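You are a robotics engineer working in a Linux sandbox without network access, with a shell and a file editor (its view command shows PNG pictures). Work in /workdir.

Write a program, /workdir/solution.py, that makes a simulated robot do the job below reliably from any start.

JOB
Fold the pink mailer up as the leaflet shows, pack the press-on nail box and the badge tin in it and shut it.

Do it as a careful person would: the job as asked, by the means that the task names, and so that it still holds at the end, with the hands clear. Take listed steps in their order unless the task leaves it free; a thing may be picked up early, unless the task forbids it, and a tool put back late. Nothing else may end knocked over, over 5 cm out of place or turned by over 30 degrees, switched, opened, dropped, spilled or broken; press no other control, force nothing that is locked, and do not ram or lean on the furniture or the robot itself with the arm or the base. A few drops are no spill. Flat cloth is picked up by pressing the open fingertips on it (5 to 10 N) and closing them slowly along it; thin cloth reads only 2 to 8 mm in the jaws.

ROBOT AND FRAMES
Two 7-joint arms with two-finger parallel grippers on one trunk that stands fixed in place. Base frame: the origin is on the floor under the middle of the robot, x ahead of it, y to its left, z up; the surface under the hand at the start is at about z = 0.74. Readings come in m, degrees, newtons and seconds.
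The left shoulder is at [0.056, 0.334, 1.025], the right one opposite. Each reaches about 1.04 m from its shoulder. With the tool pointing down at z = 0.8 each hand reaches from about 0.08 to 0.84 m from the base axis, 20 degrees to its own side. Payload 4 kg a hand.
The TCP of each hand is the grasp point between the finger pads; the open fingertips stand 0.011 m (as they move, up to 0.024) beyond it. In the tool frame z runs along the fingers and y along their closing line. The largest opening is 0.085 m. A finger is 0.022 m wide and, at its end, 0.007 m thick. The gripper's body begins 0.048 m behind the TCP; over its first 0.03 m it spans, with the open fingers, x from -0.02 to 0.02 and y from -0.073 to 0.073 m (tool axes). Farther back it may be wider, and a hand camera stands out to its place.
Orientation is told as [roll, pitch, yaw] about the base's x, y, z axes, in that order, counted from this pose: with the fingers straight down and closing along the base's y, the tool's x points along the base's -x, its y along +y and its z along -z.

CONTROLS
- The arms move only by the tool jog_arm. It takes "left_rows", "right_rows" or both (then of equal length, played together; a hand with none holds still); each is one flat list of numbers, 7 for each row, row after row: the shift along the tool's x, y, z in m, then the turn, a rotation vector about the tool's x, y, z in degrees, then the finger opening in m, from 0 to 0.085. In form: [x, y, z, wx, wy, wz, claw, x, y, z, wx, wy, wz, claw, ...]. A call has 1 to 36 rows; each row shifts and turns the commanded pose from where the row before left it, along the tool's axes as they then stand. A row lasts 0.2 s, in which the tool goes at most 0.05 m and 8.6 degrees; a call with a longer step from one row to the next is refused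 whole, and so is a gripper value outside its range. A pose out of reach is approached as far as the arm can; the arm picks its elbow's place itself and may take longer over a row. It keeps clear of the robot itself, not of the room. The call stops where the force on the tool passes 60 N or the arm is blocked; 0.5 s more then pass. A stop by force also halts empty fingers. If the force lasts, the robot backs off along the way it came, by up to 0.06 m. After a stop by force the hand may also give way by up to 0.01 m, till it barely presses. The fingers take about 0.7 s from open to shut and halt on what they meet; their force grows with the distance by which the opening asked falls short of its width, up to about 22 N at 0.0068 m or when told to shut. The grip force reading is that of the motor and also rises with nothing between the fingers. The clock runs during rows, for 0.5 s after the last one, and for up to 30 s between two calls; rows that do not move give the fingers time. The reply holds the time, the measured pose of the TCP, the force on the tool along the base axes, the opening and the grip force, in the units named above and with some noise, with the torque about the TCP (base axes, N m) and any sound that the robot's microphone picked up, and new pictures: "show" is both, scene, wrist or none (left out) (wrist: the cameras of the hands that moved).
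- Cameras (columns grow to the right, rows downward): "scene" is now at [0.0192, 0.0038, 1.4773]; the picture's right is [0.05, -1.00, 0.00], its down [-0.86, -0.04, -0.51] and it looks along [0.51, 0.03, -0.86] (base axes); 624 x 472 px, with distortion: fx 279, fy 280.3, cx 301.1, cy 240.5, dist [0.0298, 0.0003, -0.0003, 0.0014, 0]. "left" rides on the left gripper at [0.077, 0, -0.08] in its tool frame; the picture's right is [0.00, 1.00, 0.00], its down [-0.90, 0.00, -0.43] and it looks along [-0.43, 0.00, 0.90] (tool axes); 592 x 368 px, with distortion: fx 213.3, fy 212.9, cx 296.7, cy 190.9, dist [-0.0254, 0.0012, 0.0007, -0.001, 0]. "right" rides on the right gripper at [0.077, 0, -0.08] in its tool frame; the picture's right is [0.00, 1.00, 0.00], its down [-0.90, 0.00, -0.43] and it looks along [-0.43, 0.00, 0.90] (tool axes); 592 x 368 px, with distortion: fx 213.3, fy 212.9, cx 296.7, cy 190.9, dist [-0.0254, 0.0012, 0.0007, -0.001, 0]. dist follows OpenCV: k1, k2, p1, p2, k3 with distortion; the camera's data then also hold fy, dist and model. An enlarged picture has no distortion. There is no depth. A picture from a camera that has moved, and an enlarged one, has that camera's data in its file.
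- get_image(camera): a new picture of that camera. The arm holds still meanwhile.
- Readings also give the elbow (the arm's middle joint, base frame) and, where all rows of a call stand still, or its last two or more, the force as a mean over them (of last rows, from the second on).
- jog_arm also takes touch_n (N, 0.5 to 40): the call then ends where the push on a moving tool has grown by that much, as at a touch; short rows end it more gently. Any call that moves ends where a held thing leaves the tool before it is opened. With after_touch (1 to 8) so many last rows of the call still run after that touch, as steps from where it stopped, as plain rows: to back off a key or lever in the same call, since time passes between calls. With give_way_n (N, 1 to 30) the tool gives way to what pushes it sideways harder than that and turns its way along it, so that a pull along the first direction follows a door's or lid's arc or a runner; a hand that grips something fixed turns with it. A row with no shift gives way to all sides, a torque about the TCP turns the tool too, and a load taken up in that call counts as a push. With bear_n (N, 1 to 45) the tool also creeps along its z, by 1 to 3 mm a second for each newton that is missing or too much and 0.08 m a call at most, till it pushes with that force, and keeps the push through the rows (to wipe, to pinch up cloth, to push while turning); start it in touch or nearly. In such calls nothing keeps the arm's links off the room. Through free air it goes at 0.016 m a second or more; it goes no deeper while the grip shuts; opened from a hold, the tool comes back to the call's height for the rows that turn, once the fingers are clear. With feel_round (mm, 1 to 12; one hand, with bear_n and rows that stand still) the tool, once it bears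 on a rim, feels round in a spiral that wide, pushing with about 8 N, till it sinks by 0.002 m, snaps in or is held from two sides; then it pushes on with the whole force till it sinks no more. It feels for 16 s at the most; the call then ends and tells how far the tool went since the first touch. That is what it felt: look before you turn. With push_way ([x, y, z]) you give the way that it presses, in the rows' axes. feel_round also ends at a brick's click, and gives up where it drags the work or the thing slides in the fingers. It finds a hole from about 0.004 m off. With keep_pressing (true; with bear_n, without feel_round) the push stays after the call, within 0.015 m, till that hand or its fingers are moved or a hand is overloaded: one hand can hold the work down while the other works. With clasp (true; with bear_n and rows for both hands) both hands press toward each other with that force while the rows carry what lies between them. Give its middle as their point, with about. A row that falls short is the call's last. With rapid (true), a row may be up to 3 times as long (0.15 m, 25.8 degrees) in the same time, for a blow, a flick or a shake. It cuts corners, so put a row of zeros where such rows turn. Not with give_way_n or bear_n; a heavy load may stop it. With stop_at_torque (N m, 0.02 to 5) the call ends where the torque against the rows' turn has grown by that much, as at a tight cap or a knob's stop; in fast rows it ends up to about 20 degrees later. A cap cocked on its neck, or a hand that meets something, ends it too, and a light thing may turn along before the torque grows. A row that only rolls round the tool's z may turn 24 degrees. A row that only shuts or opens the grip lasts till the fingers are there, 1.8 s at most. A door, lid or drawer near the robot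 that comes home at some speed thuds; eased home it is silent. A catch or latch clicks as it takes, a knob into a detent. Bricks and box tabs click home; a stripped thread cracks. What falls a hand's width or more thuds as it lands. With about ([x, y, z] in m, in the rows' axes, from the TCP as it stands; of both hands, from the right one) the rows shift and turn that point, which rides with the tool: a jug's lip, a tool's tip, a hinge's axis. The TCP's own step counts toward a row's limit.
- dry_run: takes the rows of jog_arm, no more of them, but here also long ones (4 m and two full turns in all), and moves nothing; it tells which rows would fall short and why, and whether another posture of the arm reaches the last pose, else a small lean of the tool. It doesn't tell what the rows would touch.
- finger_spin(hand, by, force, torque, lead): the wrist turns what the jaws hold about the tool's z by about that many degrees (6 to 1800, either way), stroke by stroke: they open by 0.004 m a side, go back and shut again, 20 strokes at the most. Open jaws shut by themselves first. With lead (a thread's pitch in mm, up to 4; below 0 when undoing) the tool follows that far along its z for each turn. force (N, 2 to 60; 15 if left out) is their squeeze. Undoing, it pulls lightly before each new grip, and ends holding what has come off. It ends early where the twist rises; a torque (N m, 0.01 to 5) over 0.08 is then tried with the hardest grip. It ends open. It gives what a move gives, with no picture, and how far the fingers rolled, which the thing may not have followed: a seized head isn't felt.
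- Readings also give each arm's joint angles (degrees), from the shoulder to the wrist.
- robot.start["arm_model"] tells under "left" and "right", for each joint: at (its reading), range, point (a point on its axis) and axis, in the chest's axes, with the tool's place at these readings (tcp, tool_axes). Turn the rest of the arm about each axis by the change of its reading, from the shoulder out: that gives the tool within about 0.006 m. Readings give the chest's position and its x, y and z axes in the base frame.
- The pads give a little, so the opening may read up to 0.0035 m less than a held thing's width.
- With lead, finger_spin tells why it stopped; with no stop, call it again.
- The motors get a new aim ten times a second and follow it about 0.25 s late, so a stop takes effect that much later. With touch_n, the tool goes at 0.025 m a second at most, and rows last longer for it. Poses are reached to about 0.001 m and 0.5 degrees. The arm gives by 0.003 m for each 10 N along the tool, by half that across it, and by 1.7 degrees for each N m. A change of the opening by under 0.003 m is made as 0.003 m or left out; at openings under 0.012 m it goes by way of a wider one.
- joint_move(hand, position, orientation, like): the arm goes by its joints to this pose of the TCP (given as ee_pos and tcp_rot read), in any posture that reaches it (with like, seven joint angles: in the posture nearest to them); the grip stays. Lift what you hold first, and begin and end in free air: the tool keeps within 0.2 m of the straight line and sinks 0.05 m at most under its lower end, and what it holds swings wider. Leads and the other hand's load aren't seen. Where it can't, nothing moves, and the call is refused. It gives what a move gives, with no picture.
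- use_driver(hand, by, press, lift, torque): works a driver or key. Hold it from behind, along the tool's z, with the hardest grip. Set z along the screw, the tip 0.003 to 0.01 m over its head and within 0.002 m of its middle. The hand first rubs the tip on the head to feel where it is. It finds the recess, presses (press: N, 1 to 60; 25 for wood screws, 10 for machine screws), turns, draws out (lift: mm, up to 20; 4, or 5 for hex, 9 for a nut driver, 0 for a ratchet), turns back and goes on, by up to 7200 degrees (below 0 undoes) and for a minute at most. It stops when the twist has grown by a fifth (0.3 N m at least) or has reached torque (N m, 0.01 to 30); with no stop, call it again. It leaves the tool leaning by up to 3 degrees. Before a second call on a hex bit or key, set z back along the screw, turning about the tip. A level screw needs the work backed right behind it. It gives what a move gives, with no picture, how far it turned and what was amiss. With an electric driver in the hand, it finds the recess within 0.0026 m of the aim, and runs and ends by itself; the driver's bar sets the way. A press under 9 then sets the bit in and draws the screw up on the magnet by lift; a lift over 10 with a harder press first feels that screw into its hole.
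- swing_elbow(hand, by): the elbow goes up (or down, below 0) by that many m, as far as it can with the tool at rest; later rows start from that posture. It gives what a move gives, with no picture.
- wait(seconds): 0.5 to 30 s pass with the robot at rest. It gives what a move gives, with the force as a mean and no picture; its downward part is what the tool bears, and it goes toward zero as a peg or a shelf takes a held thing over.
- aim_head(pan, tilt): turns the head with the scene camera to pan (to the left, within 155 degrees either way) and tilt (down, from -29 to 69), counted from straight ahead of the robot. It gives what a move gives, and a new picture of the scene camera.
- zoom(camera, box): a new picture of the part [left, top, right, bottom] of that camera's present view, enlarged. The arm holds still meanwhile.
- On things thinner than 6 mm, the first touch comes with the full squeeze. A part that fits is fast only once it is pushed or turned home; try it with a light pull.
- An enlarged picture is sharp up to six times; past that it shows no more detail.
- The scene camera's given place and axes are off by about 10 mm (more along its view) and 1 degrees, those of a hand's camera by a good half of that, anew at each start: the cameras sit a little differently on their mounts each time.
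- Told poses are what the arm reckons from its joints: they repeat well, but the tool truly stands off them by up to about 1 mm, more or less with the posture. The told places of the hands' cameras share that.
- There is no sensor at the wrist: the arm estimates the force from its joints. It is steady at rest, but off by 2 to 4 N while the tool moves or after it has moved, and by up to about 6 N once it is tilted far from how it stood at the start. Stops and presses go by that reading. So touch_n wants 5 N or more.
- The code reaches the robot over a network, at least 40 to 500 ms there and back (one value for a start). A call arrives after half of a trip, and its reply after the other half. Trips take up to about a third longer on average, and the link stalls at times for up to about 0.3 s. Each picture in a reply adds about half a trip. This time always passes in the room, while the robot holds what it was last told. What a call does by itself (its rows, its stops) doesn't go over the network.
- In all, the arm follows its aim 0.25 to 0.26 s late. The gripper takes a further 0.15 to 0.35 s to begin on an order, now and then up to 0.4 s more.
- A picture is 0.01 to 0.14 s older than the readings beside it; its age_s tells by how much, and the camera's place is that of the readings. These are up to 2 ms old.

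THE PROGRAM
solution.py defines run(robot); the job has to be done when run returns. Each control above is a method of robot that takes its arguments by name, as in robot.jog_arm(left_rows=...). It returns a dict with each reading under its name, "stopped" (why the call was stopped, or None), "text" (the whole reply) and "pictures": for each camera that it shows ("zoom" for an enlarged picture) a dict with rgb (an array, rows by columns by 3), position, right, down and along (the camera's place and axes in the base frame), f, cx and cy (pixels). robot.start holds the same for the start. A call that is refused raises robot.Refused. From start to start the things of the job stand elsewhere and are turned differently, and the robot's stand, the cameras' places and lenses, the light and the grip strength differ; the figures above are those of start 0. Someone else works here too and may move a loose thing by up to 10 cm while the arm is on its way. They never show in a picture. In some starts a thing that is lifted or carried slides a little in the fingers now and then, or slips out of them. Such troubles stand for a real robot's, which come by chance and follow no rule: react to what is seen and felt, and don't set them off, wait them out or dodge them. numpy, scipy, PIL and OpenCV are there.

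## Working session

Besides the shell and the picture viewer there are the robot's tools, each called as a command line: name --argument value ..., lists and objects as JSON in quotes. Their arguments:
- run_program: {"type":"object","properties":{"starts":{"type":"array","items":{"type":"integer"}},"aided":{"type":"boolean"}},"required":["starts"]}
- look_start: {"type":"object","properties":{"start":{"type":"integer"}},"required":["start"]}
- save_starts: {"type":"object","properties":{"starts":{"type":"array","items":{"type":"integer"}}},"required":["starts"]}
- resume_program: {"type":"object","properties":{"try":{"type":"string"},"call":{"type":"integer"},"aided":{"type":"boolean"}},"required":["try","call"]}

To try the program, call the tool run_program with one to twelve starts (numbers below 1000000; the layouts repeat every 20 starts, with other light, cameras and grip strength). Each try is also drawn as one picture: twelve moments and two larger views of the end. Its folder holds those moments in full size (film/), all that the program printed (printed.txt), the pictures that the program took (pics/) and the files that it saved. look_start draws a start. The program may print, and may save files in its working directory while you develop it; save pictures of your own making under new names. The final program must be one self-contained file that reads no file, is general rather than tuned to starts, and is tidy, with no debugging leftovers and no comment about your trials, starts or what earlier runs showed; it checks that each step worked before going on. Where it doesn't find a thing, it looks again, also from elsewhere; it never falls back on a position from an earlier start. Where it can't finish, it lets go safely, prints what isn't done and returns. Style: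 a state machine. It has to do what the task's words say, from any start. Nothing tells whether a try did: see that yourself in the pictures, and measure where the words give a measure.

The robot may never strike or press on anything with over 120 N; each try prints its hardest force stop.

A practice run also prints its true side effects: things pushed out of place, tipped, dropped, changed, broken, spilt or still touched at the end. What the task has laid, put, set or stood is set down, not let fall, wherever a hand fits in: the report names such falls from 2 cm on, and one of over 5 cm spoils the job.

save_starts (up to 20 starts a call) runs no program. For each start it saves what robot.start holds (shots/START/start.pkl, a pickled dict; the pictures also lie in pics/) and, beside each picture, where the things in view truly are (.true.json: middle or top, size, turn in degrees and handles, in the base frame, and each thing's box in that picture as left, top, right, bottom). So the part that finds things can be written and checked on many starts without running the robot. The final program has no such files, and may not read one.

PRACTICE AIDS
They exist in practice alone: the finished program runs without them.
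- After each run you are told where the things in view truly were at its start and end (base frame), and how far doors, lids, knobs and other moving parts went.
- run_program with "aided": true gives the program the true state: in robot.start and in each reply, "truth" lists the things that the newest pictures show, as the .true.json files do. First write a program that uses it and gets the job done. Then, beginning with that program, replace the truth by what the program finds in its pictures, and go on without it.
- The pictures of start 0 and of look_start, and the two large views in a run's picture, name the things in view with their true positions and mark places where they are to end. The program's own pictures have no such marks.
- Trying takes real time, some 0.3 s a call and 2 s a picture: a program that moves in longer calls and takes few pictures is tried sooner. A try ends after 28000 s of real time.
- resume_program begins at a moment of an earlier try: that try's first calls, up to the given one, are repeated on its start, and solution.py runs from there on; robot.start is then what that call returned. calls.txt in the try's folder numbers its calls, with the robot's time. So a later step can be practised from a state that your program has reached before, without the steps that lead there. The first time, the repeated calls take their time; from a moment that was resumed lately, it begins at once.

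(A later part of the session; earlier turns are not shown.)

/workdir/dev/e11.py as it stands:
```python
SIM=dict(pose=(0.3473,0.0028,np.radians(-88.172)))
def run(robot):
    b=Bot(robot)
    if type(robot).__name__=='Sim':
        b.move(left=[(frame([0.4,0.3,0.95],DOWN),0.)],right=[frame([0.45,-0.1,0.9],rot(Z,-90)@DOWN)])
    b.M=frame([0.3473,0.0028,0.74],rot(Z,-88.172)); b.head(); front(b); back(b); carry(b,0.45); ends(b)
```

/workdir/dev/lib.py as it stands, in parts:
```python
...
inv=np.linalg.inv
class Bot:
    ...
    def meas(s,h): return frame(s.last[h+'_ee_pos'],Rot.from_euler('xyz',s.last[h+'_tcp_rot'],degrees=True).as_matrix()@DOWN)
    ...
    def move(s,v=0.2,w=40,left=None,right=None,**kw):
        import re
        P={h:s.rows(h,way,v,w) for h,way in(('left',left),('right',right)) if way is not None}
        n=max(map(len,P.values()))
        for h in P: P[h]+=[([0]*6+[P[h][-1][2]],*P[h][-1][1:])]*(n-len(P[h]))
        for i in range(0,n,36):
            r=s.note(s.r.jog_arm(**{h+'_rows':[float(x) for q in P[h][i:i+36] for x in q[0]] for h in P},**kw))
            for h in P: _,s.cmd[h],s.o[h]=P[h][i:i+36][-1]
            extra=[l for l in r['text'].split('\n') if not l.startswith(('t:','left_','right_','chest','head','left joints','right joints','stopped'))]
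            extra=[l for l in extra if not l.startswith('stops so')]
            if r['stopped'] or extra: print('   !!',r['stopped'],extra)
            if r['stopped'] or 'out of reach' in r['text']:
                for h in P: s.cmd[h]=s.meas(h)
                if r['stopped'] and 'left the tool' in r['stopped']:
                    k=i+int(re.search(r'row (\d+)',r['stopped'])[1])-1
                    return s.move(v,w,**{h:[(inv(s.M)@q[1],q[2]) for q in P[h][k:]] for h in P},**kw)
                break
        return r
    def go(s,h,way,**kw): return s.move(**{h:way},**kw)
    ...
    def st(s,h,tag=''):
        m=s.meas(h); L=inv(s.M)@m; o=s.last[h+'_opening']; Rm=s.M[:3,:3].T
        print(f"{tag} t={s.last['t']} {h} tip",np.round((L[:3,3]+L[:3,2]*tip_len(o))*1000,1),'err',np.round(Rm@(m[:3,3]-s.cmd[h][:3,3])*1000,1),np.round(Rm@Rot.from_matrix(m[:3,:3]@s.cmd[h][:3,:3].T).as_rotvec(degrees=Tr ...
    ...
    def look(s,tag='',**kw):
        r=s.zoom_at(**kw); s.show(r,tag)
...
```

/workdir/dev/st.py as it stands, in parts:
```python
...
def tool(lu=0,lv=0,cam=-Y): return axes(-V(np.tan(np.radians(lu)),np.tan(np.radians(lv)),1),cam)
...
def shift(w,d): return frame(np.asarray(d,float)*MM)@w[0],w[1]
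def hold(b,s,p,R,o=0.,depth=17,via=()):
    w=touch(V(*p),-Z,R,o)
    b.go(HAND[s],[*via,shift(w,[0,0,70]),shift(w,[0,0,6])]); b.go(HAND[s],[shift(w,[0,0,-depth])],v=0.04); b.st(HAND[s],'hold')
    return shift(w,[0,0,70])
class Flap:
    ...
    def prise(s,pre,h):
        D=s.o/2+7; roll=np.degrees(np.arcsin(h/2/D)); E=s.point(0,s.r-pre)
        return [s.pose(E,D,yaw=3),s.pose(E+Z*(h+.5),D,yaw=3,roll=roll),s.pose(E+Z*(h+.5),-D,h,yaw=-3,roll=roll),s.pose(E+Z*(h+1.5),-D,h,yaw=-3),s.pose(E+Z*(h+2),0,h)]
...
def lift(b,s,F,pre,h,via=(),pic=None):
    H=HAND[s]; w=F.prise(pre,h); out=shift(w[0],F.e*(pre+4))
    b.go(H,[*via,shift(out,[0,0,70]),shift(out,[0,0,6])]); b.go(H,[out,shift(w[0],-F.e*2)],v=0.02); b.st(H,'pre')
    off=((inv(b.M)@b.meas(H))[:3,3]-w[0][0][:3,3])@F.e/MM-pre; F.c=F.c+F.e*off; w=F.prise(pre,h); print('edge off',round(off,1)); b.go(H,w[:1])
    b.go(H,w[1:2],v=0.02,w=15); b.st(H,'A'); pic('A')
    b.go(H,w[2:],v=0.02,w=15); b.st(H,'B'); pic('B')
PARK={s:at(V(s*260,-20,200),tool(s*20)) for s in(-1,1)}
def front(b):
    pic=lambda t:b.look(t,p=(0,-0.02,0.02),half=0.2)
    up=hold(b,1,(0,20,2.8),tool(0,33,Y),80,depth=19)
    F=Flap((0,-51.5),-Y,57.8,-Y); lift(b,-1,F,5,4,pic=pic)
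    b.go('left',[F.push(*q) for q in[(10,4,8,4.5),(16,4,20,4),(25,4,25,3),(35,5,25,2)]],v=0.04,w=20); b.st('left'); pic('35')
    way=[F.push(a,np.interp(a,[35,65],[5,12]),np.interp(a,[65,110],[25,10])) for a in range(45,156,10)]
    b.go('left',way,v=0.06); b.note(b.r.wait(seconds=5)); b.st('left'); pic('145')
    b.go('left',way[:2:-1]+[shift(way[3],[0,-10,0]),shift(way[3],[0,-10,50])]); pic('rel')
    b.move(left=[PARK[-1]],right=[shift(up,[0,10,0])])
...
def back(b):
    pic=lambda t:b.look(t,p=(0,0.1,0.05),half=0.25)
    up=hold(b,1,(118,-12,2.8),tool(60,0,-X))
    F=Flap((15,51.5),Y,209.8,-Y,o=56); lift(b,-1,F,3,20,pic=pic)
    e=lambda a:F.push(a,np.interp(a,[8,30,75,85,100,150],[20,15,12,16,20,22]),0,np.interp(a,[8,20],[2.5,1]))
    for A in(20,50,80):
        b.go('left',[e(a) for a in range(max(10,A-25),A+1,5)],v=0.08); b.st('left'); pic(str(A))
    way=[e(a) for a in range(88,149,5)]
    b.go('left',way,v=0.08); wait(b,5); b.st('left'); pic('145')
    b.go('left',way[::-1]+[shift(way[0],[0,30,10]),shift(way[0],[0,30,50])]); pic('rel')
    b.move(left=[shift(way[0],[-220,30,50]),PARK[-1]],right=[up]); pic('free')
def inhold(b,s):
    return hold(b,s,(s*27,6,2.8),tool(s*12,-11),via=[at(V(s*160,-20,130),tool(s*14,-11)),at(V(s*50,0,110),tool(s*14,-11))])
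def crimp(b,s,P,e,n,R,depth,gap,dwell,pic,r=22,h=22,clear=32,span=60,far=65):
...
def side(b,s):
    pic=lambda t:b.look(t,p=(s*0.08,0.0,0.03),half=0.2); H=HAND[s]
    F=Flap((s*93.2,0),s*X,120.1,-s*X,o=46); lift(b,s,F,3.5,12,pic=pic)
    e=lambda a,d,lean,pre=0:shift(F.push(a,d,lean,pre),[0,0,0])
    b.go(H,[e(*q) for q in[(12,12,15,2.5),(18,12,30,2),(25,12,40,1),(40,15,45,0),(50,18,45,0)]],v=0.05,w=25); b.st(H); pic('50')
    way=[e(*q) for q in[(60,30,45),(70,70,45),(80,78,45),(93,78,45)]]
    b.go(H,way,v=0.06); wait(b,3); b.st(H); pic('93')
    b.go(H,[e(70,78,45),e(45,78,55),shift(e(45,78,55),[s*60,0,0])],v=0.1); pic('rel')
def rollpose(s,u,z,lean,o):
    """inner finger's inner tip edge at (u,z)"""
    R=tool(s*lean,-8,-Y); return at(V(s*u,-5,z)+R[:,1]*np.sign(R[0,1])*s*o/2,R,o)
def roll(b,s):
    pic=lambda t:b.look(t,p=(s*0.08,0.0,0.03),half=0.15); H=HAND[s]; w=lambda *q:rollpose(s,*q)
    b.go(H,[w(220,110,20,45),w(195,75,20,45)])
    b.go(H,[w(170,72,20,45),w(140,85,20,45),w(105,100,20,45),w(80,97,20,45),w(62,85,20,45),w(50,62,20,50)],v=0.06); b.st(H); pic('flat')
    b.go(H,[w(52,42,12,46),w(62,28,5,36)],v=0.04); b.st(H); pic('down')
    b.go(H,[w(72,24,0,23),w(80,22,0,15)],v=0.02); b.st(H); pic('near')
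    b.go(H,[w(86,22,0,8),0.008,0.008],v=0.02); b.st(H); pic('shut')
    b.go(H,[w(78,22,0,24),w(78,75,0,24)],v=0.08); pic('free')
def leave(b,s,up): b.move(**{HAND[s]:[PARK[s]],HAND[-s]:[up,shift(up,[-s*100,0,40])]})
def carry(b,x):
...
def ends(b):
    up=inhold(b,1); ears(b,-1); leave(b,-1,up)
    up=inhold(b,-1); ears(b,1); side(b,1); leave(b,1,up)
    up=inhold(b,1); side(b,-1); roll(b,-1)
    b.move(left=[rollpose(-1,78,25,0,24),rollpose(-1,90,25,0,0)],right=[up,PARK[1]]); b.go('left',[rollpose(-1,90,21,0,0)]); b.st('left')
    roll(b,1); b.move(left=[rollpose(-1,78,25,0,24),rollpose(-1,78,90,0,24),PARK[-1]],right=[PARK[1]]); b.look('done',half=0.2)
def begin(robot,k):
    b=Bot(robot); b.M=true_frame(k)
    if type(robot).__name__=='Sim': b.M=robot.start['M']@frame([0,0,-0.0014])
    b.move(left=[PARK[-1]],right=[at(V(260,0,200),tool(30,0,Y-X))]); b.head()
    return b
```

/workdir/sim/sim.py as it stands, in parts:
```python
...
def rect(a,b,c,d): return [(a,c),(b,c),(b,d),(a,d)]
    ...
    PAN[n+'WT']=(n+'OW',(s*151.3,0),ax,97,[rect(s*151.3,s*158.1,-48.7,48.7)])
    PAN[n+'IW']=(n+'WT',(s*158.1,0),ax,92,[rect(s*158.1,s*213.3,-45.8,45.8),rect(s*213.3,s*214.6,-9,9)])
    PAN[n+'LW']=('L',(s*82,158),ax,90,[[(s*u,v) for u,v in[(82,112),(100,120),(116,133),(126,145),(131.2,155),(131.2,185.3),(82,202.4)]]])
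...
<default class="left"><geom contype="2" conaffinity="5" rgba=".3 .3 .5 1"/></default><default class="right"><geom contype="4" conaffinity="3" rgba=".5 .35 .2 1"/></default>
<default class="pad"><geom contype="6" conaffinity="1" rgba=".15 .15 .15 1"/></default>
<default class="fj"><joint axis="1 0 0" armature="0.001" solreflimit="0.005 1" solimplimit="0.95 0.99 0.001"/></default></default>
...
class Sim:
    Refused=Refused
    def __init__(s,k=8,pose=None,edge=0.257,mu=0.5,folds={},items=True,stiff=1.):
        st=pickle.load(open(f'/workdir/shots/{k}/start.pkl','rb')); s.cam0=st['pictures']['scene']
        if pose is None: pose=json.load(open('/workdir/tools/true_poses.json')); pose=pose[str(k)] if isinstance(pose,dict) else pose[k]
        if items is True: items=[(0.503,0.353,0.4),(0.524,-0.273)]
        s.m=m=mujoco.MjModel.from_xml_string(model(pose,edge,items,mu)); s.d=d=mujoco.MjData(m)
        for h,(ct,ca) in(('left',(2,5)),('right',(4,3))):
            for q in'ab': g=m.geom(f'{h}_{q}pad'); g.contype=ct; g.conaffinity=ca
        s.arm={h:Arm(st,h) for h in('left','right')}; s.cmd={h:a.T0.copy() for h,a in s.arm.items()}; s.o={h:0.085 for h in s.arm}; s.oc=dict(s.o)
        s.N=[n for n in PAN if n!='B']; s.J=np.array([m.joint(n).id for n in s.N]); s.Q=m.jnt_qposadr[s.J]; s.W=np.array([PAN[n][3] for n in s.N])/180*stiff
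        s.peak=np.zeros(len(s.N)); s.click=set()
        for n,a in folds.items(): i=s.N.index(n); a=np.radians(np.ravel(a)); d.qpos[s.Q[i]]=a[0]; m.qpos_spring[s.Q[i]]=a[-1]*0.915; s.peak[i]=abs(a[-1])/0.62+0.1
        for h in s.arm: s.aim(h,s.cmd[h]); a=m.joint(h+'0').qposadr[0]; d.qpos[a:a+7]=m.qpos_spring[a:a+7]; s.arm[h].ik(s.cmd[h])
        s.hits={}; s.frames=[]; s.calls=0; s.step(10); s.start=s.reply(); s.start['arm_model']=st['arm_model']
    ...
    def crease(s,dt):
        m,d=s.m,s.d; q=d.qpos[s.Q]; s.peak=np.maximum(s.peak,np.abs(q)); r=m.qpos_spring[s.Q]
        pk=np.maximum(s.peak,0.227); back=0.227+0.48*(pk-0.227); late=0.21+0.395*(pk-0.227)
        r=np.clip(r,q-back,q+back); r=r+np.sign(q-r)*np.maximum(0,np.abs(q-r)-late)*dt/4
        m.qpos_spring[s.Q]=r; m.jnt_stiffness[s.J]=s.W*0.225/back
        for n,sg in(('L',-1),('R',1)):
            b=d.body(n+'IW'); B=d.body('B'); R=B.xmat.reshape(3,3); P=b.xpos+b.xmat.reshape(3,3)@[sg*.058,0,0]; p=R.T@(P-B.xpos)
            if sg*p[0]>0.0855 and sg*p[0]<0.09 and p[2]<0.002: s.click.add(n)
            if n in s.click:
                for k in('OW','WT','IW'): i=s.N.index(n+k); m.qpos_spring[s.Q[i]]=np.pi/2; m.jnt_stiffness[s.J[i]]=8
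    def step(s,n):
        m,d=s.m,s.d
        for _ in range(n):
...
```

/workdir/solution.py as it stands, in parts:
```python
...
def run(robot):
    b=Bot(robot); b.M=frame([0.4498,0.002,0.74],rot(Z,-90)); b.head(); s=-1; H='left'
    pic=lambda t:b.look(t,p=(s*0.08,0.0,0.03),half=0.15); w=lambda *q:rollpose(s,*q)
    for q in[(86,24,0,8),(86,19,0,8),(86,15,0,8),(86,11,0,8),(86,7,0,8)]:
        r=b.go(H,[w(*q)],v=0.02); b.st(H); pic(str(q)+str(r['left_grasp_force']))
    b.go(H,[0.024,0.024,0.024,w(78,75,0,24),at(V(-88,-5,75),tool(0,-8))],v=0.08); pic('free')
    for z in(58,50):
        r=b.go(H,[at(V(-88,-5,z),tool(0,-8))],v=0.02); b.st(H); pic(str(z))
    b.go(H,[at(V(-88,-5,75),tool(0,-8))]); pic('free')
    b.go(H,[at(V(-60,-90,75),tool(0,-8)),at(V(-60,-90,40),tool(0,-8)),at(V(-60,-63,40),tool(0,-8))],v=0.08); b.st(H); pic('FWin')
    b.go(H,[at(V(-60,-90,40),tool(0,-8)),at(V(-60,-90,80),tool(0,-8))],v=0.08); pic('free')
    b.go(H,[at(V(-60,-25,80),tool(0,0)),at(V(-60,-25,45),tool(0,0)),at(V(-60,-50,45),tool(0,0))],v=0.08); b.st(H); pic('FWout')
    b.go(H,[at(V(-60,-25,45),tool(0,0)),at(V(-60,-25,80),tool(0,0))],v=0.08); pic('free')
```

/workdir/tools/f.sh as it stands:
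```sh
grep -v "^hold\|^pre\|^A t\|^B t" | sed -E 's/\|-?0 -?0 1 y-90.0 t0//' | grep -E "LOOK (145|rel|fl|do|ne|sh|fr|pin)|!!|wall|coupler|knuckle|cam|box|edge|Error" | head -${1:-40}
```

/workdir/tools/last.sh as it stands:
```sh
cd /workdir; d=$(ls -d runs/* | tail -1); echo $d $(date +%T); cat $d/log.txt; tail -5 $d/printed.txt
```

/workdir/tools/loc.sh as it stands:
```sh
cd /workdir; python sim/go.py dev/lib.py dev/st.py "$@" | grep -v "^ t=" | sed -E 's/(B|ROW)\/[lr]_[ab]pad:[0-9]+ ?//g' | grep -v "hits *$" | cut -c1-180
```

```bash
cd /workdir; python - <<'E'
s=open('sim/sim.py').read()
s=s.replace("rect(s*213.3,s*214.6,-9,9)","rect(s*213.3,s*217.0,-9,9)")
s=s.replace("if sg*p[0]>0.0855 and sg*p[0]<0.09 and p[2]<0.002:","if sg*p[0]>0.085 and sg*p[0]<0.09 and p[2]<0.0012:")
s=s.replace("m.jnt_stiffness[s.J[i]]=8\n","m.jnt_stiffness[s.J[i]]=8\n                for k in('FW','BW'): i=s.N.index(k); m.qpos_spring[s.Q[i]]=np.radians(89); m.jnt_stiffness[s.J[i]]=3*len(s.click)\n")
s=s.replace("s.click=set()","s.click=set(click)").replace("stiff=1.):","stiff=1.,click=''):")
open('sim/sim.py','w').write(s)
s=open('dev/st.py').read()
s=s.replace("out=shift(w[0],F.e*(pre+4))","out=shift(w[0],F.e*(pre+10))")
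s=s.replace("up=hold(b,1,(0,20,2.8),tool(0,33,Y),80,depth=19)","up=hold(b,1,(0,28,2.8),tool(25,40,-X))")
s=s.replace("lift(b,-1,F,5,4,","lift(b,-1,F,4.3,4,").replace("lift(b,-1,F,3,20,","lift(b,-1,F,3.7,20,").replace("lift(b,s,F,3.5,12,","lift(b,s,F,4,12,")
s=s.replace("for a in range(45,156,10)]","for a in range(48,149,10)]")
a=s.index("    b.go(H,[w(86,22,0,8),0.008"); z=s.index("def leave")
s=s[:a]+'''    b.go(H,[w(86,26,0,8),0.008,0.008,0.,0.,0.],v=0.02); b.st(H); pic('shut')
    r=b.go(H,[w(90,9,0,0)],v=0.02); b.st(H); pic('drag')
    b.go(H,[0.024,0.024,0.024,w(78,22,0,24),w(78,75,0,24),w(88,75,0,0),0.,0.],v=0.08); pic('free')
    b.go(H,[w(88,62,0,0),w(88,47,0,0)],v=0.03); b.st(H); b.go(H,[w(88,100,0,0)]); pic('done')
'''+s[z:]
s=s.replace("w(62,28,5,36)]","w(62,30,5,36)]").replace("[w(72,24,0,23),w(80,22,0,15)]","[w(72,25,0,23),w(80,25,0,15)]")
a=s.index("    b.move(left=[rollpose(-1,78,25"); z=s.index("def begin")
s=s[:a]+'''    leave(b,-1,up); up=inhold(b,-1); roll(b,1); leave(b,1,up); b.go('left',[PARK[-1]]); b.look('done',half=0.2)
'''+s[z:]
open('dev/st.py','w').write(s)
E
sh tools/loc.sh dev/e11.py | sh tools/f.sh
```

```text
edge off -0.7
LOOK 145 24.2 FW=143 LFE=-4 RFE=-4 |0 0 1 y-88.2 t0
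LOOK rel 26.9 FW=85 |0 0 1 y-88.2 t0
edge off -1.5
LOOK 145 60.1 BW=137 FW=85 L=15 TF=3 |-0 -2 1 y-87.5 t0
LOOK rel 63.6 BW=80 FW=85 L=3 TF=2 |-0 -2 2 y-87.5 t0
LOOK free 66.1 BW=80 FW=85 L=3 TF=2 |-0 -2 1 y-87.5 t0
LOOK pinch 88.7 BW=70 FW=79 L=2 LFE=154 
LOOK rel 91.2 BW=70 FW=79 L=2 LFE=90 
LOOK pinch 102.5 BW=71 FW=79 L=2 LBE=150 LFE=90 
LOOK rel 105.0 BW=71 FW=79 L=2 LBE=87 LFE=90 
LOOK pinch 121.2 BW=71 FW=79 L=2 LBE=87 LFE=90 RFE=154 
LOOK rel 126.7 BW=71 FW=83 L=2 LBE=87 LFE=90 RFE=90 
LOOK pinch 138.0 BW=71 FW=83 L=2 LBE=87 LFE=90 RBE=150 RFE=90 
LOOK rel 145.5 BW=80 FW=83 L=3 LBE=87 LFE=90 RBE=87 RFE=90 RLW=2 
edge off -0.8
LOOK rel 163.5 BW=80 FW=83 L=3 LBE=87 LFE=90 RBE=89 RFE=90 ROW=49 
edge off -0.7
LOOK rel 189.0 BW=80 FW=83 L=3 LBE=89 LFE=90 LOW=49 RBE=89 RFE=90 ROW=49 |0 -0 1 y-89.9 t0
LOOK flat 196.6 BW=80 FW=83 L=2 LBE=90 LFE=90 LIW=12 LOW=91 LWT=77 RBE=89 RFE=90 ROW=49 |0 -0 1 y-89.9 t0
LOOK down 197.7 BW=80 FW=83 L=2 LBE=90 LFE=90 LIW=45 LOW=90 LWT=96 RBE=89 RFE=90 ROW=49 |0 -0 1 y-89.9 t0
LOOK near 198.8 BW=80 FW=83 L=2 LBE=89 LFE=89 LIW=73 LOW=88 LWT=92 RBE=89 RFE=90 ROW=49 |0 -0 1 y-89.9 t0
LOOK shut 200.5 BW=80 FW=83 L=2 LBE=89 LFE=89 LIW=105 LOW=89 LWT=76 RBE=89 RFE=90 ROW=49 |0 -0 1 y-89.9 t0
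LOOK free 204.7 BW=89 FW=90 L=2 LBE=90 LFE=90 LIW=90 LOW=90 LWT=90 RBE=89 RFE=90 ROW=49 |0 -0 1 y-89.9 t0
LOOK done 207.3 BW=89 FW=89 L=2 LBE=90 LFE=90 LIW=90 LOW=90 LWT=90 RBE=89 RFE=90 ROW=49 |0 -0 1 y-89.9 t0
LOOK flat 218.4 BW=89 FW=89 L=2 LBE=89 LFE=90 LIW=90 LOW=89 LWT=90 RBE=90 RFE=90 RIW=12 ROW=90 RWT=77 
     hits LWT/l_acoupler:6 LIW/l_acoupler:1 RIW/r_aback:2 RBE/ROW:2 RFE/ROW:2 RIW/r_apad:4
LOOK down 219.5 BW=89 FW=89 L=2 LBE=89 LFE=90 LIW=90 LOW=89 LWT=90 RBE=90 RFE=90 RIW=27 ROW=90 RWT=111 
     hits LWT/l_acoupler:4 LIW/l_acoupler:0 RIW/r_apad:4 RBE/ROW:2 RFE/ROW:2 RFE/RWT:3 RBE/RWT:4
LOOK near 220.6 BW=89 FW=89 L=2 LBE=89 LFE=90 LIW=90 LOW=89 LWT=90 RBE=89 RFE=89 RIW=52 ROW=89 RWT=107 
     hits RFE/ROW:0 RFE/RWT:4 RBE/ROW:0 RBE/RWT:4 LWT/l_acoupler:4 RIW/r_apad:26 B/RIW:8 RFE/RIW:1 RBE/RIW:1
LOOK shut 222.3 BW=89 FW=89 L=2 LBE=89 LFE=90 LIW=90 LOW=89 LWT=90 RBE=89 RFE=89 RIW=58 ROW=88 RWT=103 |0 -0 1 y-89.9 t0
     hits B/RIW:9 RFE/ROW:0 RFE/RWT:2 RFE/RIW:3 RBE/ROW:1 RBE/RWT:2 RBE/RIW:3 LWT/l_acoupler:4 RIW/r_apad:29
     hits B/RIW:17 RFE/ROW:0 RFE/RIW:4 RBE/ROW:1 RBE/RIW:4 LWT/l_acoupler:4 RIW/r_apad:34
LOOK free 226.5 BW=89 FW=89 L=2 LBE=89 LFE=90 LIW=90 LOW=89 LWT=90 RBE=89 RFE=89 RIW=35 ROW=54 RWT=68 |0 -0 1 y-89.9 t0
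     hits B/RIW:17 RFE/ROW:1 RFE/RIW:5 RBE/ROW:1 RBE/RIW:5 LWT/l_acoupler:4 RIW/r_apad:34 RWT/r_bpad:1
LOOK done 229.1 BW=89 FW=89 L=2 LBE=89 LFE=90 LIW=90 LOW=89 LWT=90 RBE=89 RFE=89 RIW=31 ROW=52 RWT=61 |0 -0 1 y-89.9 t0
     hits LWT/l_acoupler:4 RIW/r_apad:30 RFE/RIW:17 RBE/RIW:20
LOOK done 232.3 BW=89 FW=89 L=2 LBE=89 LFE=90 LIW=90 LOW=90 LWT=90 RBE=89 RFE=89 RIW=31 ROW=52 RWT=61 
     hits LBE/LOW:0 LWT/l_acoupler:3
```

```bash
cd /workdir; python - <<'E'
s=open('dev/st.py').read()
a=s.index("    b.go(H,[w(52,42,12,46)"); z=s.index("    b.go(H,[0.024,0.024,0.024")
s=s[:a]+'''    b.go(H,[w(48,38,12,49),w(56,24,5,40),w(64,16,0,32)],v=0.04); b.st(H); pic('down')
    b.go(H,[w(86,36,0,8),w(90,40,0,0),0.,0.],v=0.012); b.st(H); pic('shut')
    r=b.go(H,[w(90,23,0,0)],v=0.02); b.st(H); pic('drag')
'''+s[z:]
s=s.replace("w(78,22,0,24),w(78,75,0,24),w(88,75,0,0)","w(78,75,0,24),w(88,75,0,0)")
s=s.replace("hold(b,s,(s*27,6,2.8),tool(s*12,-11),","hold(b,s,(s*24,6,2.8),tool(s*10,-11),")
open('dev/st.py','w').write(s)
s=open('sim/sim.py').read()
s=s.replace('<default class="pad"><geom contype="6"','<default class="pad"><geom friction="0.85" contype="6"')
open('sim/sim.py','w').write(s)
E
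sh tools/loc.sh dev/e11.py | sh tools/f.sh
```

```text
edge off -0.7
LOOK 145 24.2 FW=143 LFE=-4 RFE=-4 |0 0 1 y-88.2 t0
LOOK rel 26.9 FW=85 |0 0 1 y-88.2 t0
edge off -1.3
LOOK 145 60.1 BW=137 FW=85 L=15 TF=3 |-0 -1 1 y-87.5 t0
LOOK rel 63.6 BW=80 FW=85 L=3 TF=2 |-0 -1 2 y-87.5 t0
LOOK free 66.1 BW=80 FW=85 L=3 TF=2 |-0 -1 1 y-87.5 t0
LOOK pinch 88.7 BW=70 FW=79 L=2 LFE=154 
LOOK rel 91.2 BW=70 FW=79 L=2 LFE=90 
LOOK pinch 102.5 BW=72 FW=79 L=2 LBE=150 LFE=90 
LOOK rel 105.0 BW=72 FW=79 L=2 LBE=88 LFE=90 
LOOK pinch 121.2 BW=72 FW=79 L=2 LBE=88 LFE=90 RFE=154 
LOOK rel 126.7 BW=72 FW=83 L=2 LBE=88 LFE=90 RFE=90 
LOOK pinch 138.0 BW=72 FW=83 L=2 LBE=88 LFE=90 RBE=150 RFE=90 
LOOK rel 145.5 BW=80 FW=83 L=3 LBE=88 LFE=90 RBE=88 RFE=90 RLW=2 
edge off -0.8
LOOK rel 163.5 BW=80 FW=83 L=3 LBE=88 LFE=90 RBE=89 RFE=90 ROW=49 
edge off -0.7
LOOK rel 189.0 BW=80 FW=83 L=3 LBE=89 LFE=90 LOW=49 RBE=89 RFE=90 ROW=49 |0 -0 1 y-89.9 t0
LOOK flat 196.6 BW=80 FW=83 L=3 LBE=91 LFE=91 LIW=12 LOW=91 LWT=77 RBE=89 RFE=90 ROW=49 |0 -0 1 y-89.9 t0
LOOK down 198.3 BW=80 FW=83 L=3 LBE=89 LFE=91 LIW=60 LOW=90 LWT=95 RBE=89 RFE=90 ROW=49 |0 -0 1 y-89.9 t0
     hits LFE/LOW:2 LBE/LOW:2 LIW/l_bpad:4 LBE/LWT:6 LOW/l_apad:10 l_bcoupler/r_acoupler:7 l_bcoupler/r_adriver:9
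LOOK shut 201.6 BW=80 FW=83 L=3 LBE=89 LFE=89 LIW=105 LOW=89 LWT=75 RBE=89 RFE=90 ROW=49 |0 -0 5 y-90.0 t2
     hits LBE/LOW:2 LBE/LWT:5 LIW/l_bpad:11 LOW/l_apad:12 l_bcoupler/r_adriver:9 LFE/LIW:7 B/LIW:4 LBE/LIW:7 LFE/LOW:2
LOOK free 205.6 BW=80 FW=83 L=3 LBE=89 LFE=89 LIW=102 LOW=89 LWT=77 RBE=89 RFE=90 ROW=49 
LOOK done 208.2 BW=89 FW=89 L=2 LBE=90 LFE=90 LIW=90 LOW=90 LWT=90 RBE=89 RFE=90 ROW=49 
LOOK flat 219.5 BW=89 FW=89 L=2 LBE=89 LFE=90 LIW=90 LOW=90 LWT=90 RBE=90 RFE=90 RIW=12 ROW=91 RWT=78 
LOOK down 221.2 BW=89 FW=89 L=2 LBE=89 LFE=90 LIW=90 LOW=90 LWT=90 RBE=90 RFE=90 RIW=42 ROW=90 RWT=111 
     hits RFE/ROW:1 RBE/ROW:2 RIW/r_apad:4 RFE/RWT:3 RBE/RWT:3 l_bcoupler/r_acoupler:11 l_bdriver/r_acoupler:7
LOOK shut 224.5 BW=89 FW=89 L=2 LBE=89 LFE=90 LIW=90 LOW=90 LWT=90 RBE=89 RFE=89 RIW=105 ROW=89 RWT=75 |-0 0 6 y-90.0 t3
     hits RFE/ROW:1 RFE/RWT:3 RBE/ROW:2 RBE/RWT:3 RIW/r_apad:16 l_bdriver/r_acoupler:9 B/RIW:7 RFE/RIW:9 RBE/RIW:10
LOOK free 228.5 BW=89 FW=89 L=2 LBE=89 LFE=90 LIW=90 LOW=90 LWT=90 RBE=89 RFE=89 RIW=97 ROW=89 RWT=82 
LOOK done 231.1 BW=89 FW=89 L=2 LBE=89 LFE=90 LIW=90 LOW=90 LWT=90 RBE=90 RFE=90 RIW=90 ROW=90 RWT=90 
LOOK done 234.3 BW=89 FW=89 L=2 LBE=89 LFE=90 LIW=90 LOW=90 LWT=90 RBE=90 RFE=90 RIW=90 ROW=90 RWT=90 
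wall 23 robot 234 clicks {'L', 'R'}
```

```bash
cd /workdir; python - <<'E'
s=open('dev/st.py').read()
s=s.replace("[w(48,38,12,49),w(56,24,5,40),w(64,16,0,32)]","[w(48,38,20,51),w(56,24,17,41),w(65,17,12,31)]")
s=s.replace("[w(86,36,0,8),w(90,40,0,0),0.,0.],v=0.012","[w(86,34,0,8),w(90,35,0,0),0.,0.],v=0.01").replace("w(90,23,0,0)","w(90,16,0,0)")
open('dev/st.py','w').write(s)
E
sh tools/loc.sh dev/e11.py | sh tools/f.sh | tail -16; cat dev/lib.py dev/st.py dev/e11.py > solution.py
```

```text
edge off -0.8
LOOK rel 163.5 BW=80 FW=83 L=3 LBE=88 LFE=90 RBE=89 RFE=90 ROW=49 
edge off -0.7
LOOK rel 189.0 BW=80 FW=83 L=3 LBE=89 LFE=90 LOW=49 RBE=89 RFE=90 ROW=49 |0 -0 1 y-89.9 t0
LOOK flat 196.6 BW=80 FW=83 L=3 LBE=91 LFE=91 LIW=12 LOW=91 LWT=77 RBE=89 RFE=90 ROW=49 |0 -0 1 y-89.9 t0
LOOK down 198.5 BW=80 FW=83 L=3 LBE=90 LFE=91 LIW=60 LOW=90 LWT=95 RBE=89 RFE=90 ROW=49 |0 -0 1 y-89.9 t0
LOOK shut 202.0 BW=80 FW=83 L=3 LBE=89 LFE=89 LIW=107 LOW=89 LWT=74 RBE=89 RFE=90 ROW=49 |0 -0 4 y-90.0 t2
LOOK free 206.0 BW=80 FW=83 L=3 LBE=89 LFE=89 LIW=100 LOW=89 LWT=79 RBE=89 RFE=90 ROW=49 
LOOK done 208.6 BW=89 FW=89 L=2 LBE=90 LFE=90 LIW=90 LOW=90 LWT=90 RBE=89 RFE=90 ROW=49 
LOOK flat 219.9 BW=89 FW=89 L=2 LBE=90 LFE=90 LIW=90 LOW=90 LWT=90 RBE=90 RFE=90 RIW=12 ROW=91 RWT=77 
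LOOK down 221.8 BW=89 FW=89 L=2 LBE=90 LFE=90 LIW=90 LOW=90 LWT=90 RBE=90 RFE=90 RIW=42 ROW=90 RWT=111 
LOOK shut 225.3 BW=89 FW=89 L=2 LBE=90 LFE=90 LIW=90 LOW=90 LWT=90 RBE=89 RFE=89 RIW=105 ROW=89 RWT=76 |-0 -0 5 y-89.9 t2
LOOK free 229.3 BW=89 FW=89 L=2 LBE=90 LFE=90 LIW=90 LOW=90 LWT=90 RBE=89 RFE=90 RIW=90 ROW=90 RWT=90 |0 -0 1 y-89.9 t0
LOOK done 231.9 BW=89 FW=89 L=2 LBE=90 LFE=90 LIW=90 LOW=90 LWT=90 RBE=90 RFE=90 RIW=90 ROW=90 RWT=90 |0 -0 1 y-89.9 t0
LOOK done 235.1 BW=89 FW=89 L=2 LBE=90 LFE=90 LIW=90 LOW=90 LWT=90 RBE=90 RFE=90 RIW=90 ROW=90 RWT=90 |0 -0 1 y-89.9 t0
wall 24 robot 235 clicks {'R', 'L'}
```

resume_program --try "015_start8" --call 7 --aided true

```text
start 8: the program ran to its end; ended at 339 s after 148 calls; force stops 0; side effects: none; picture: runs/024_start8/film.png
truly, at the start (base frame, m): pink mailer middle [0.43, 0.044, 0.741], turned -79.0 degrees; press-on nail box middle [0.503, 0.353, 0.749], turned 23.0 degrees; pink mailer inside top [0.434, 0.045, 0.743], turned -79.0 degrees; badge tin middle [0.524, -0.273, 0.749], turned -112.0 degrees; pink mailer left back ear middle [0.488, 0.169, 0.741], turned to 0.0 degrees (shut 90.0, open 0.0); pink mailer left inner wall middle [0.396, 0.227, 0.741], turned to -0.0 degrees (shut 90.0, open 0.0); pink mailer left wall top middle [0.402, 0.196, 0.741], turned to -0.0 degrees (shut 90.0, open 0.0); pink mailer left lid wing middle [0.569, 0.175, 0.741], turned to 0.0 degrees (shut 90.0, open 0.0); pink mailer left outer wall middle [0.408, 0.164, 0.741], turned to -0.0 degrees (shut 90.0, open 0.0); pink mailer back wall middle [0.51, 0.059, 0.741], turned to -0.0 degrees (shut 90.0, open 0.0); pink mailer left front ear middle [0.332, 0.14, 0.741], turned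 to -0.0 degrees (shut 90.0, open 0.0); pink mailer right inner wall middle [0.465, -0.139, 0.741], turned to -0.0 degrees (shut 90.0, open 0.0); pink mailer right wall top middle [0.459, -0.108, 0.741], turned to -0.0 degrees (shut 90.0, open 0.0); pink mailer lid middle [0.587, 0.073, 0.741], turned to -0.0 degrees (shut 90.0, open 0.0); pink mailer right outer wall middle [0.453, -0.077, 0.741], turned to -0.0 degrees (shut 90.0, open 0.0); pink mailer right front ear middle [0.373, -0.081, 0.741], turned to -0.0 degrees (shut 90.0, open 0.0)
truly, at the end (base frame, m): pink mailer middle [0.45, -0.001, 0.741], turned -90.0 degrees; press-on nail box middle [0.503, 0.353, 0.749], turned 23.0 degrees; pink mailer inside top [0.454, -0.001, 0.743], turned -90.0 degrees; badge tin middle [0.524, -0.273, 0.749], turned -112.0 degrees; pink mailer right inner wall middle [0.451, -0.115, 0.808], turned to 36.6 degrees (shut 90.0, open 0.0); pink mailer right wall top middle [0.451, -0.136, 0.785], turned to 55.8 degrees (shut 90.0, open 0.0); pink mailer left wall top middle [0.449, 0.089, 0.8], turned to 87.3 degrees (shut 90.0, open 0.0); pink mailer left outer wall middle [0.449, 0.092, 0.771], turned to 89.5 degrees (shut 90.0, open 0.0); pink mailer left front ear middle [0.419, 0.089, 0.77], turned to 89.4 degrees (shut 90.0, open 0.0); pink mailer right outer wall middle [0.451, -0.116, 0.762], turned to 43.3 degrees (shut 90.0, open 0.0); pink mailer left inner wall middle [0.449, 0.085, 0.772], turned to 91.9 degrees (shut 90.0, open 0.0); pink mailer right front ear middle [0.421, -0.092, 0.77], turned to 89.4 degrees (shut 90.0, open 0.0); pink mailer left back ear middle [0.528, 0.112, 0.742], turned to 1.4 degrees (shut 90.0, open 0.0); pink mailer right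 back ear middle [0.53, -0.113, 0.742], turned to 1.2 degrees (shut 90.0, open 0.0); pink mailer left lid wing middle [0.609, 0.103, 0.742], turned to 1.4 degrees (shut 90.0, open 0.0); pink mailer front wall middle [0.398, -0.002, 0.77], turned to 88.4 degrees (shut 90.0, open 0.0)
truly, parts that move: pink mailer left back ear turns from 90 (shut) to 0 (open) degrees: 0 at the start, 0 to 1.8 on the way, 1.4 at the end; pink mailer left inner wall turns from 90 (shut) to 0 (open) degrees: -0 at the start, -0 to 110 on the way, 91.9 at the end; pink mailer left wall top turns from 90 (shut) to 0 (open) degrees: -0 at the start, -0.4 to 87.4 on the way, 87.3 at the end; pink mailer left lid wing turns from 90 (shut) to 0 (open) degrees: 0 at the start, 0 to 1.4 on the way, 1.4 at the end; pink mailer left outer wall turns from 90 (shut) to 0 (open) degrees: -0 at the start, -0 to 92.4 on the way, 89.5 at the end; pink mailer back wall turns from 90 (shut) to 0 (open) degrees: -0 at the start, -0 to 0.2 on the way, 0 at the end; pink mailer left front ear turns from 90 (shut) to 0 (open) degrees: -0 at the start, -15.5 to 154.3 on the way, 89.4 at the end; pink mailer right inner wall turns from 90 (shut) to 0 (open) degrees: -0 at the start, -0 to 64.9 on the way, 36.6 at the end
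```

```bash
. /workdir/tools/last.sh | grep -v "^hold\|^A t\|^B t" | sed -E 's/\|-?[01] -?[01] 1 y-90.0 t0//' | awk '/LOOK rel/{n++} n>=8||!/^ t=|LOOK (80|50|20|pinch)/' | cut -c1-170
```

```text
runs/024_start8 01:45:01
pre t=28.6 left tip [   0.8 -119.5    1.2] err [ 0.2 -3.8  1.1] [-0.4 -0.  -0.7] F [-1.2 -9.8  2.1] o 0.0464
edge off -2.5
LOOK A 30.9 FW=3 |-0 2 1 y-88.0 t0
LOOK B 33.4 FW=4 |-1 3 1 y-88.0 t0
LOOK 35 36.8 FW=31 |-1 4 1 y-88.0 t0
LOOK 145 46.2 FW=142 LFE=-16 RFE=-16 |-1 4 1 y-88.0 t0
LOOK rel 50.1 FW=83 LFE=-3 RFE=-3 |-1 4 1 y-88.0 t0
pre t=66.2 left tip [ 11.5 274.7   2.4] err [-2.9  6.1  2.2] [ 0.7 -0.1 -0.1] F [-3.6  7.3  1.2] o 0.0568
edge off 0.4
LOOK A 69.4 FW=83 RFE=-3 |-1 1 2 y-87.0 t0
LOOK B 72.6 FW=83 RFE=-3 |-1 1 2 y-87.0 t0
LOOK 145 95.1 FW=83 LFE=-3 RFE=-3 |-1 1 2 y-87.0 t0
LOOK rel 99.7 FW=83 LFE=-3 RFE=-3 |-1 1 2 y-87.0 t0
LOOK free 103.5 FW=83 LFE=-3 RFE=-3 |-1 1 2 y-87.0 t0
mailer at [  0.4488   0.0004 -89.87  ] 5
LOOK rel 139.1 FW=78 LFE=90 RFE=-3 
LOOK rel 157.2 FW=78 LFE=90 RFE=-3 
LOOK rel 185.6 FW=83 LFE=90 RFE=89 
LOOK rel 209.4 FW=83 LFE=90 RFE=89 
pre t=214.9 right tip [226.3  -0.2   0.3] err [ 6.3 -0.8  0.3] [-0.1 -0.2 -0.8] F [ 8.8 -0.2  0.7] o 0.046
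edge off 0.3
LOOK A 217.7 FW=83 LFE=90 RFE=89 RIW=2 ROW=3 RWT=3 
LOOK B 220.5 FW=83 LFE=90 RFE=89 RIW=3 ROW=3 RWT=3 
LOOK 93 231.4 FW=83 LFE=90 RFE=92 ROW=91 
LOOK rel 234.8 FW=83 LFE=90 RFE=89 ROW=49 
pre t=249.8 left tip [-226.5   -0.5    1.4] err [-6.4  0.1  1.3] [-0.   0.6 -0.4] F [-10.7   0.    2.4] o 0.0464
edge off 0.4
LOOK A 252.5 FW=83 LFE=90 LIW=3 LOW=2 LWT=3 RFE=89 ROW=49 
LOOK B 255.3 FW=83 LFE=90 LIW=3 LOW=3 LWT=4 RFE=89 ROW=49 
LOOK 93 266.8 FW=83 LFE=97 LOW=91 RFE=89 ROW=49 
LOOK rel 269.5 FW=83 LFE=90 LOW=50 RFE=89 ROW=49 
 t=279.3 left tip [-74.7  -4.6  54.6] err [-1.2  0.4  1.2] [ 0.1  0.1 -0.2] F [-1.1 -0.8  3.3] o 0.05
LOOK flat 279.3 FW=83 LFE=108 LIW=11 LOW=92 LWT=76 RFE=89 ROW=49 
 t=282.2 left tip [-80.9  -4.6  14.6] err [-0.9  0.5  0.8] [-0.1 -0.3 -0.2] F [0.2 0.1 3.7] o 0.0312
LOOK down 282.2 FW=82 LFE=92 LIW=69 LOW=90 LWT=85 RFE=89 ROW=49 
   !! stopped in row 10 (left hand): the held thing left the tool; the commanded pose is now the measured one []
 t=289.0 left tip [-90.7  -5.3  33.2] err [-0.5 -0.4 -1.6] [0.1 0.5 0.2] F [-1.1  0.2 -2.5] o 0.0092
LOOK shut 289.0 FW=82 LFE=90 LIW=110 LOW=90 LWT=70 RFE=89 ROW=49 |-1 0 3 y-89.0 t1
 t=291.4 left tip [-90.   -4.7  29.1] err [ 0.1  0.1 13.3] [0.4 0.2 0.2] F [-7.6 -5.9 29.1] o 0.0092
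LOOK drag 291.4 FW=82 LFE=90 LIW=109 LOW=90 LWT=71 RFE=89 ROW=49 
LOOK free 296.5 FW=82 LFE=89 LIW=107 LOW=90 LWT=72 RFE=89 ROW=49 
   !! None ['heard: click']
 t=299.1 left tip [-85.9  -6.2  61.6] err [ 2.2 -1.4 14.6] [0.3 0.2 0.1] F [-4.8 -6.4 34.5] o 0.0
LOOK done 300.4 FW=88 LFE=89 LIW=92 LOW=90 LWT=87 RFE=89 ROW=49 
 t=314.9 right tip [74.3 -4.5 68.8] err [ 1.   0.4 15.2] [0.2 0.7 0.1] F [0.7 0.4 3.9] o 0.05
LOOK flat 314.9 FW=88 LFE=89 LIW=92 LOW=90 LWT=87 RFE=92 RIW=15 ROW=90 RWT=57 
 t=317.7 right tip [80.2 -4.7 28.7] err [ 0.4  0.2 14.8] [0.3 0.8 0.1] F [-1.3  0.4  4. ] o 0.0316
LOOK down 317.7 FW=88 LFE=89 LIW=92 LOW=90 LWT=87 RFE=89 RIW=42 ROW=90 RWT=99 
 t=322.2 right tip [88.3 -3.9 44.3] err [-1.1  1.   9.5] [ 0.   1.3 -0. ] F [ -2.6   4.3 -12.8] o 0.0164
LOOK shut 322.2 FW=88 LBE=2 LFE=89 LIW=92 LOW=90 LWT=87 RFE=89 RIW=64 ROW=89 RWT=97 |2 2 5 y-90.0 t2
 t=324.6 right tip [90.2 -3.6 38.6] err [ 0.8  1.3 22.8] [ 0.1  1.4 -0. ] F [ 5.5 -2.3 16. ] o 0.0164
LOOK drag 324.6 FW=88 LFE=89 LIW=92 LOW=90 LWT=87 RFE=89 RIW=65 ROW=89 RWT=96 |2 2 1 y-89.0 t0
LOOK free 329.8 FW=88 LFE=89 LIW=92 LOW=90 LWT=87 RFE=89 RIW=37 ROW=51 RWT=56 |2 2 1 y-89.0 t0
 t=332.4 right tip [88.6 -4.6 63.4] err [ 0.9  0.3 16.4] [0.2 0.7 0.3] F [-0.  -1.8  8.6] o 0.0
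LOOK done 333.6 FW=88 LFE=89 LIW=92 LOW=90 LWT=87 RFE=89 RIW=37 ROW=43 RWT=56 |2 2 1 y-89.0 t0
LOOK done 338.5 FW=88 LFE=89 LIW=92 LOW=90 LWT=87 RFE=89 RIW=37 ROW=43 RWT=56 
```

```bash
cd /workdir; python - <<'E'
s=open('dev/st.py').read()
s=s.replace("w=F.prise(pre,h); out=","w=F.prise(pre,h); w[0]=shift(w[0],-1.5*Z); out=").replace("b.go(H,w[:1])","b.go(H,[shift(w[0],-1.5*Z)])")
s=s.replace("[w(86,34,0,8),w(90,35,0,0),0.,0.],v=0.01","[w(76,12,5,19),w(87,17,0,6),0.006,0.006],v=0.01").replace("w(90,16,0,0)","w(87,2,0,6)").replace("w(65,17,12,31)","w(65,15,12,31)")
s=s.replace("[0.024,0.024,0.024,w(78,75,0,24)","[w(87,6,0,6),w(80,8,0,20),0.02,0.02,0.02,w(78,75,0,24)")
open('dev/st.py','w').write(s)
s=open('dev/lib.py').read()
s=s.replace("""                for h in P: s.cmd[h]=s.meas(h)
""","""                old=dict(s.cmd)
                for h in(s.cmd if r['stopped'] else P): s.cmd[h]=s.meas(h)
""").replace("""                    k=i+int(""","""                    for h in set(s.cmd)-set(P): s.go(h,[inv(s.M)@old[h]],v=0.05); s.st(h,'rehold')
                    k=i+int(""")
open('dev/lib.py','w').write(s)
E
sh tools/loc.sh dev/e11.py | sh tools/f.sh | tail -12; cat dev/lib.py dev/st.py dev/e11.py > solution.py
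```

```text
LOOK flat 196.6 BW=80 FW=83 L=3 LBE=91 LFE=91 LIW=12 LOW=91 LWT=77 RBE=89 RFE=90 ROW=49 |0 -0 1 y-89.9 t0
LOOK down 198.5 BW=80 FW=83 L=3 LBE=89 LFE=91 LIW=61 LOW=90 LWT=94 RBE=89 RFE=90 ROW=49 |0 -0 1 y-89.9 t0
LOOK shut 200.6 BW=80 FW=83 L=3 LBE=89 LFE=89 LIW=103 LOW=89 LWT=78 RBE=89 RFE=90 ROW=49 |0 -0 1 y-89.9 t0
LOOK free 205.0 BW=89 FW=89 L=2 LBE=89 LFE=89 LIW=90 LOW=90 LWT=90 RBE=89 RFE=90 ROW=49 
LOOK done 207.6 BW=89 FW=89 L=2 LBE=90 LFE=90 LIW=90 LOW=90 LWT=90 RBE=89 RFE=90 ROW=49 
LOOK flat 218.9 BW=89 FW=89 L=2 LBE=90 LFE=90 LIW=90 LOW=90 LWT=90 RBE=90 RFE=90 RIW=12 ROW=91 RWT=78 
LOOK down 220.8 BW=89 FW=89 L=2 LBE=90 LFE=90 LIW=90 LOW=90 LWT=90 RBE=90 RFE=90 RIW=44 ROW=90 RWT=111 
LOOK shut 222.9 BW=89 FW=89 L=2 LBE=90 LFE=90 LIW=90 LOW=90 LWT=90 RBE=89 RFE=89 RIW=101 ROW=89 RWT=80 |0 -0 1 y-89.9 t0
LOOK free 227.3 BW=89 FW=89 L=2 LBE=90 LFE=90 LIW=90 LOW=90 LWT=90 RBE=89 RFE=89 RIW=90 ROW=90 RWT=90 |0 -0 1 y-89.9 t0
LOOK done 229.9 BW=89 FW=89 L=2 LBE=90 LFE=90 LIW=90 LOW=90 LWT=90 RBE=90 RFE=90 RIW=90 ROW=90 RWT=90 |0 -0 1 y-89.9 t0
LOOK done 233.1 BW=89 FW=89 L=2 LBE=90 LFE=90 LIW=90 LOW=90 LWT=90 RBE=90 RFE=90 RIW=90 ROW=90 RWT=90 |0 -0 1 y-89.9 t0
wall 21 robot 233 clicks {'R', 'L'}
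```

resume_program --try "015_start8" --call 7 --aided true

```text
start 8: the program ran to its end; ended at 332 s after 147 calls; force stops 0; side effects: none; picture: runs/025_start8/film.png
truly, at the start (base frame, m): pink mailer middle [0.43, 0.044, 0.741], turned -79.0 degrees; press-on nail box middle [0.503, 0.353, 0.749], turned 23.0 degrees; pink mailer inside top [0.434, 0.045, 0.743], turned -79.0 degrees; badge tin middle [0.524, -0.273, 0.749], turned -112.0 degrees; pink mailer left back ear middle [0.488, 0.169, 0.741], turned to 0.0 degrees (shut 90.0, open 0.0); pink mailer left inner wall middle [0.396, 0.227, 0.741], turned to -0.0 degrees (shut 90.0, open 0.0); pink mailer left wall top middle [0.402, 0.196, 0.741], turned to -0.0 degrees (shut 90.0, open 0.0); pink mailer left lid wing middle [0.569, 0.175, 0.741], turned to 0.0 degrees (shut 90.0, open 0.0); pink mailer left outer wall middle [0.408, 0.164, 0.741], turned to -0.0 degrees (shut 90.0, open 0.0); pink mailer back wall middle [0.51, 0.059, 0.741], turned to -0.0 degrees (shut 90.0, open 0.0); pink mailer left front ear middle [0.332, 0.14, 0.741], turned to -0.0 degrees (shut 90.0, open 0.0); pink mailer right inner wall middle [0.465, -0.139, 0.741], turned to -0.0 degrees (shut 90.0, open 0.0); pink mailer right wall top middle [0.459, -0.108, 0.741], turned to -0.0 degrees (shut 90.0, open 0.0); pink mailer lid middle [0.587, 0.073, 0.741], turned to -0.0 degrees (shut 90.0, open 0.0); pink mailer right outer wall middle [0.453, -0.077, 0.741], turned to -0.0 degrees (shut 90.0, open 0.0); pink mailer right front ear middle [0.373, -0.081, 0.741], turned to -0.0 degrees (shut 90.0, open 0.0)
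truly, at the end (base frame, m): pink mailer middle [0.45, 0.001, 0.741], turned -90.0 degrees; press-on nail box middle [0.503, 0.353, 0.749], turned 23.0 degrees; pink mailer inside top [0.454, 0.001, 0.743], turned -90.0 degrees; badge tin middle [0.524, -0.273, 0.749], turned -112.0 degrees; pink mailer left lid wing middle [0.522, 0.104, 0.848], turned to 0.0 degrees (shut 90.0, open 0.0); pink mailer right lid wing middle [0.521, -0.102, 0.848], turned to 1.4 degrees (shut 90.0, open 0.0); pink mailer left inner wall middle [0.451, 0.116, 0.802], turned to 66.4 degrees (shut 90.0, open 0.0); pink mailer left wall top middle [0.451, 0.139, 0.783], turned to 38.0 degrees (shut 90.0, open 0.0); pink mailer right inner wall middle [0.45, -0.114, 0.803], turned to 64.8 degrees (shut 90.0, open 0.0); pink mailer right wall top middle [0.45, -0.136, 0.783], turned to 39.1 degrees (shut 90.0, open 0.0); pink mailer left outer wall middle [0.451, 0.117, 0.761], turned to 41.0 degrees (shut 90.0, open 0.0); pink mailer right outer wall middle [0.45, -0.114, 0.761], turned to 41.1 degrees (shut 90.0, open 0.0); pink mailer left front ear middle [0.417, 0.091, 0.772], turned to 89.8 degrees (shut 90.0, open 0.0); pink mailer right front ear middle [0.417, -0.088, 0.772], turned to 90.2 degrees (shut 90.0, open 0.0); pink mailer left back ear middle [0.485, 0.093, 0.773], turned to 86.5 degrees (shut 90.0, open 0.0); pink mailer right back ear middle [0.485, -0.09, 0.773], turned to 85.7 degrees (shut 90.0, open 0.0)
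truly, parts that move: pink mailer left back ear turns from 90 (shut) to 0 (open) degrees: 0 at the start, -1.2 to 148.3 on the way, 86.5 at the end; pink mailer left inner wall turns from 90 (shut) to 0 (open) degrees: -0 at the start, -0 to 117.4 on the way, 66.4 at the end; pink mailer left wall top turns from 90 (shut) to 0 (open) degrees: -0 at the start, -0.5 to 71.6 on the way, 38 at the end; pink mailer left lid wing turns from 90 (shut) to 0 (open) degrees: 0 at the start, 0 to 0 on the way, 0 at the end; pink mailer left outer wall turns from 90 (shut) to 0 (open) degrees: -0 at the start, -0 to 92.4 on the way, 41 at the end; pink mailer back wall turns from 90 (shut) to 0 (open) degrees: -0 at the start, -0 to 138 on the way, 79.2 at the end; pink mailer left front ear turns from 90 (shut) to 0 (open) degrees: -0 at the start, -17.3 to 154 on the way, 89.8 at the end; pink mailer right inner wall turns from 90 (shut) to 0 (open) degrees: -0 at the start, -0 to 114.5 on the way, 64.8 at the end
```

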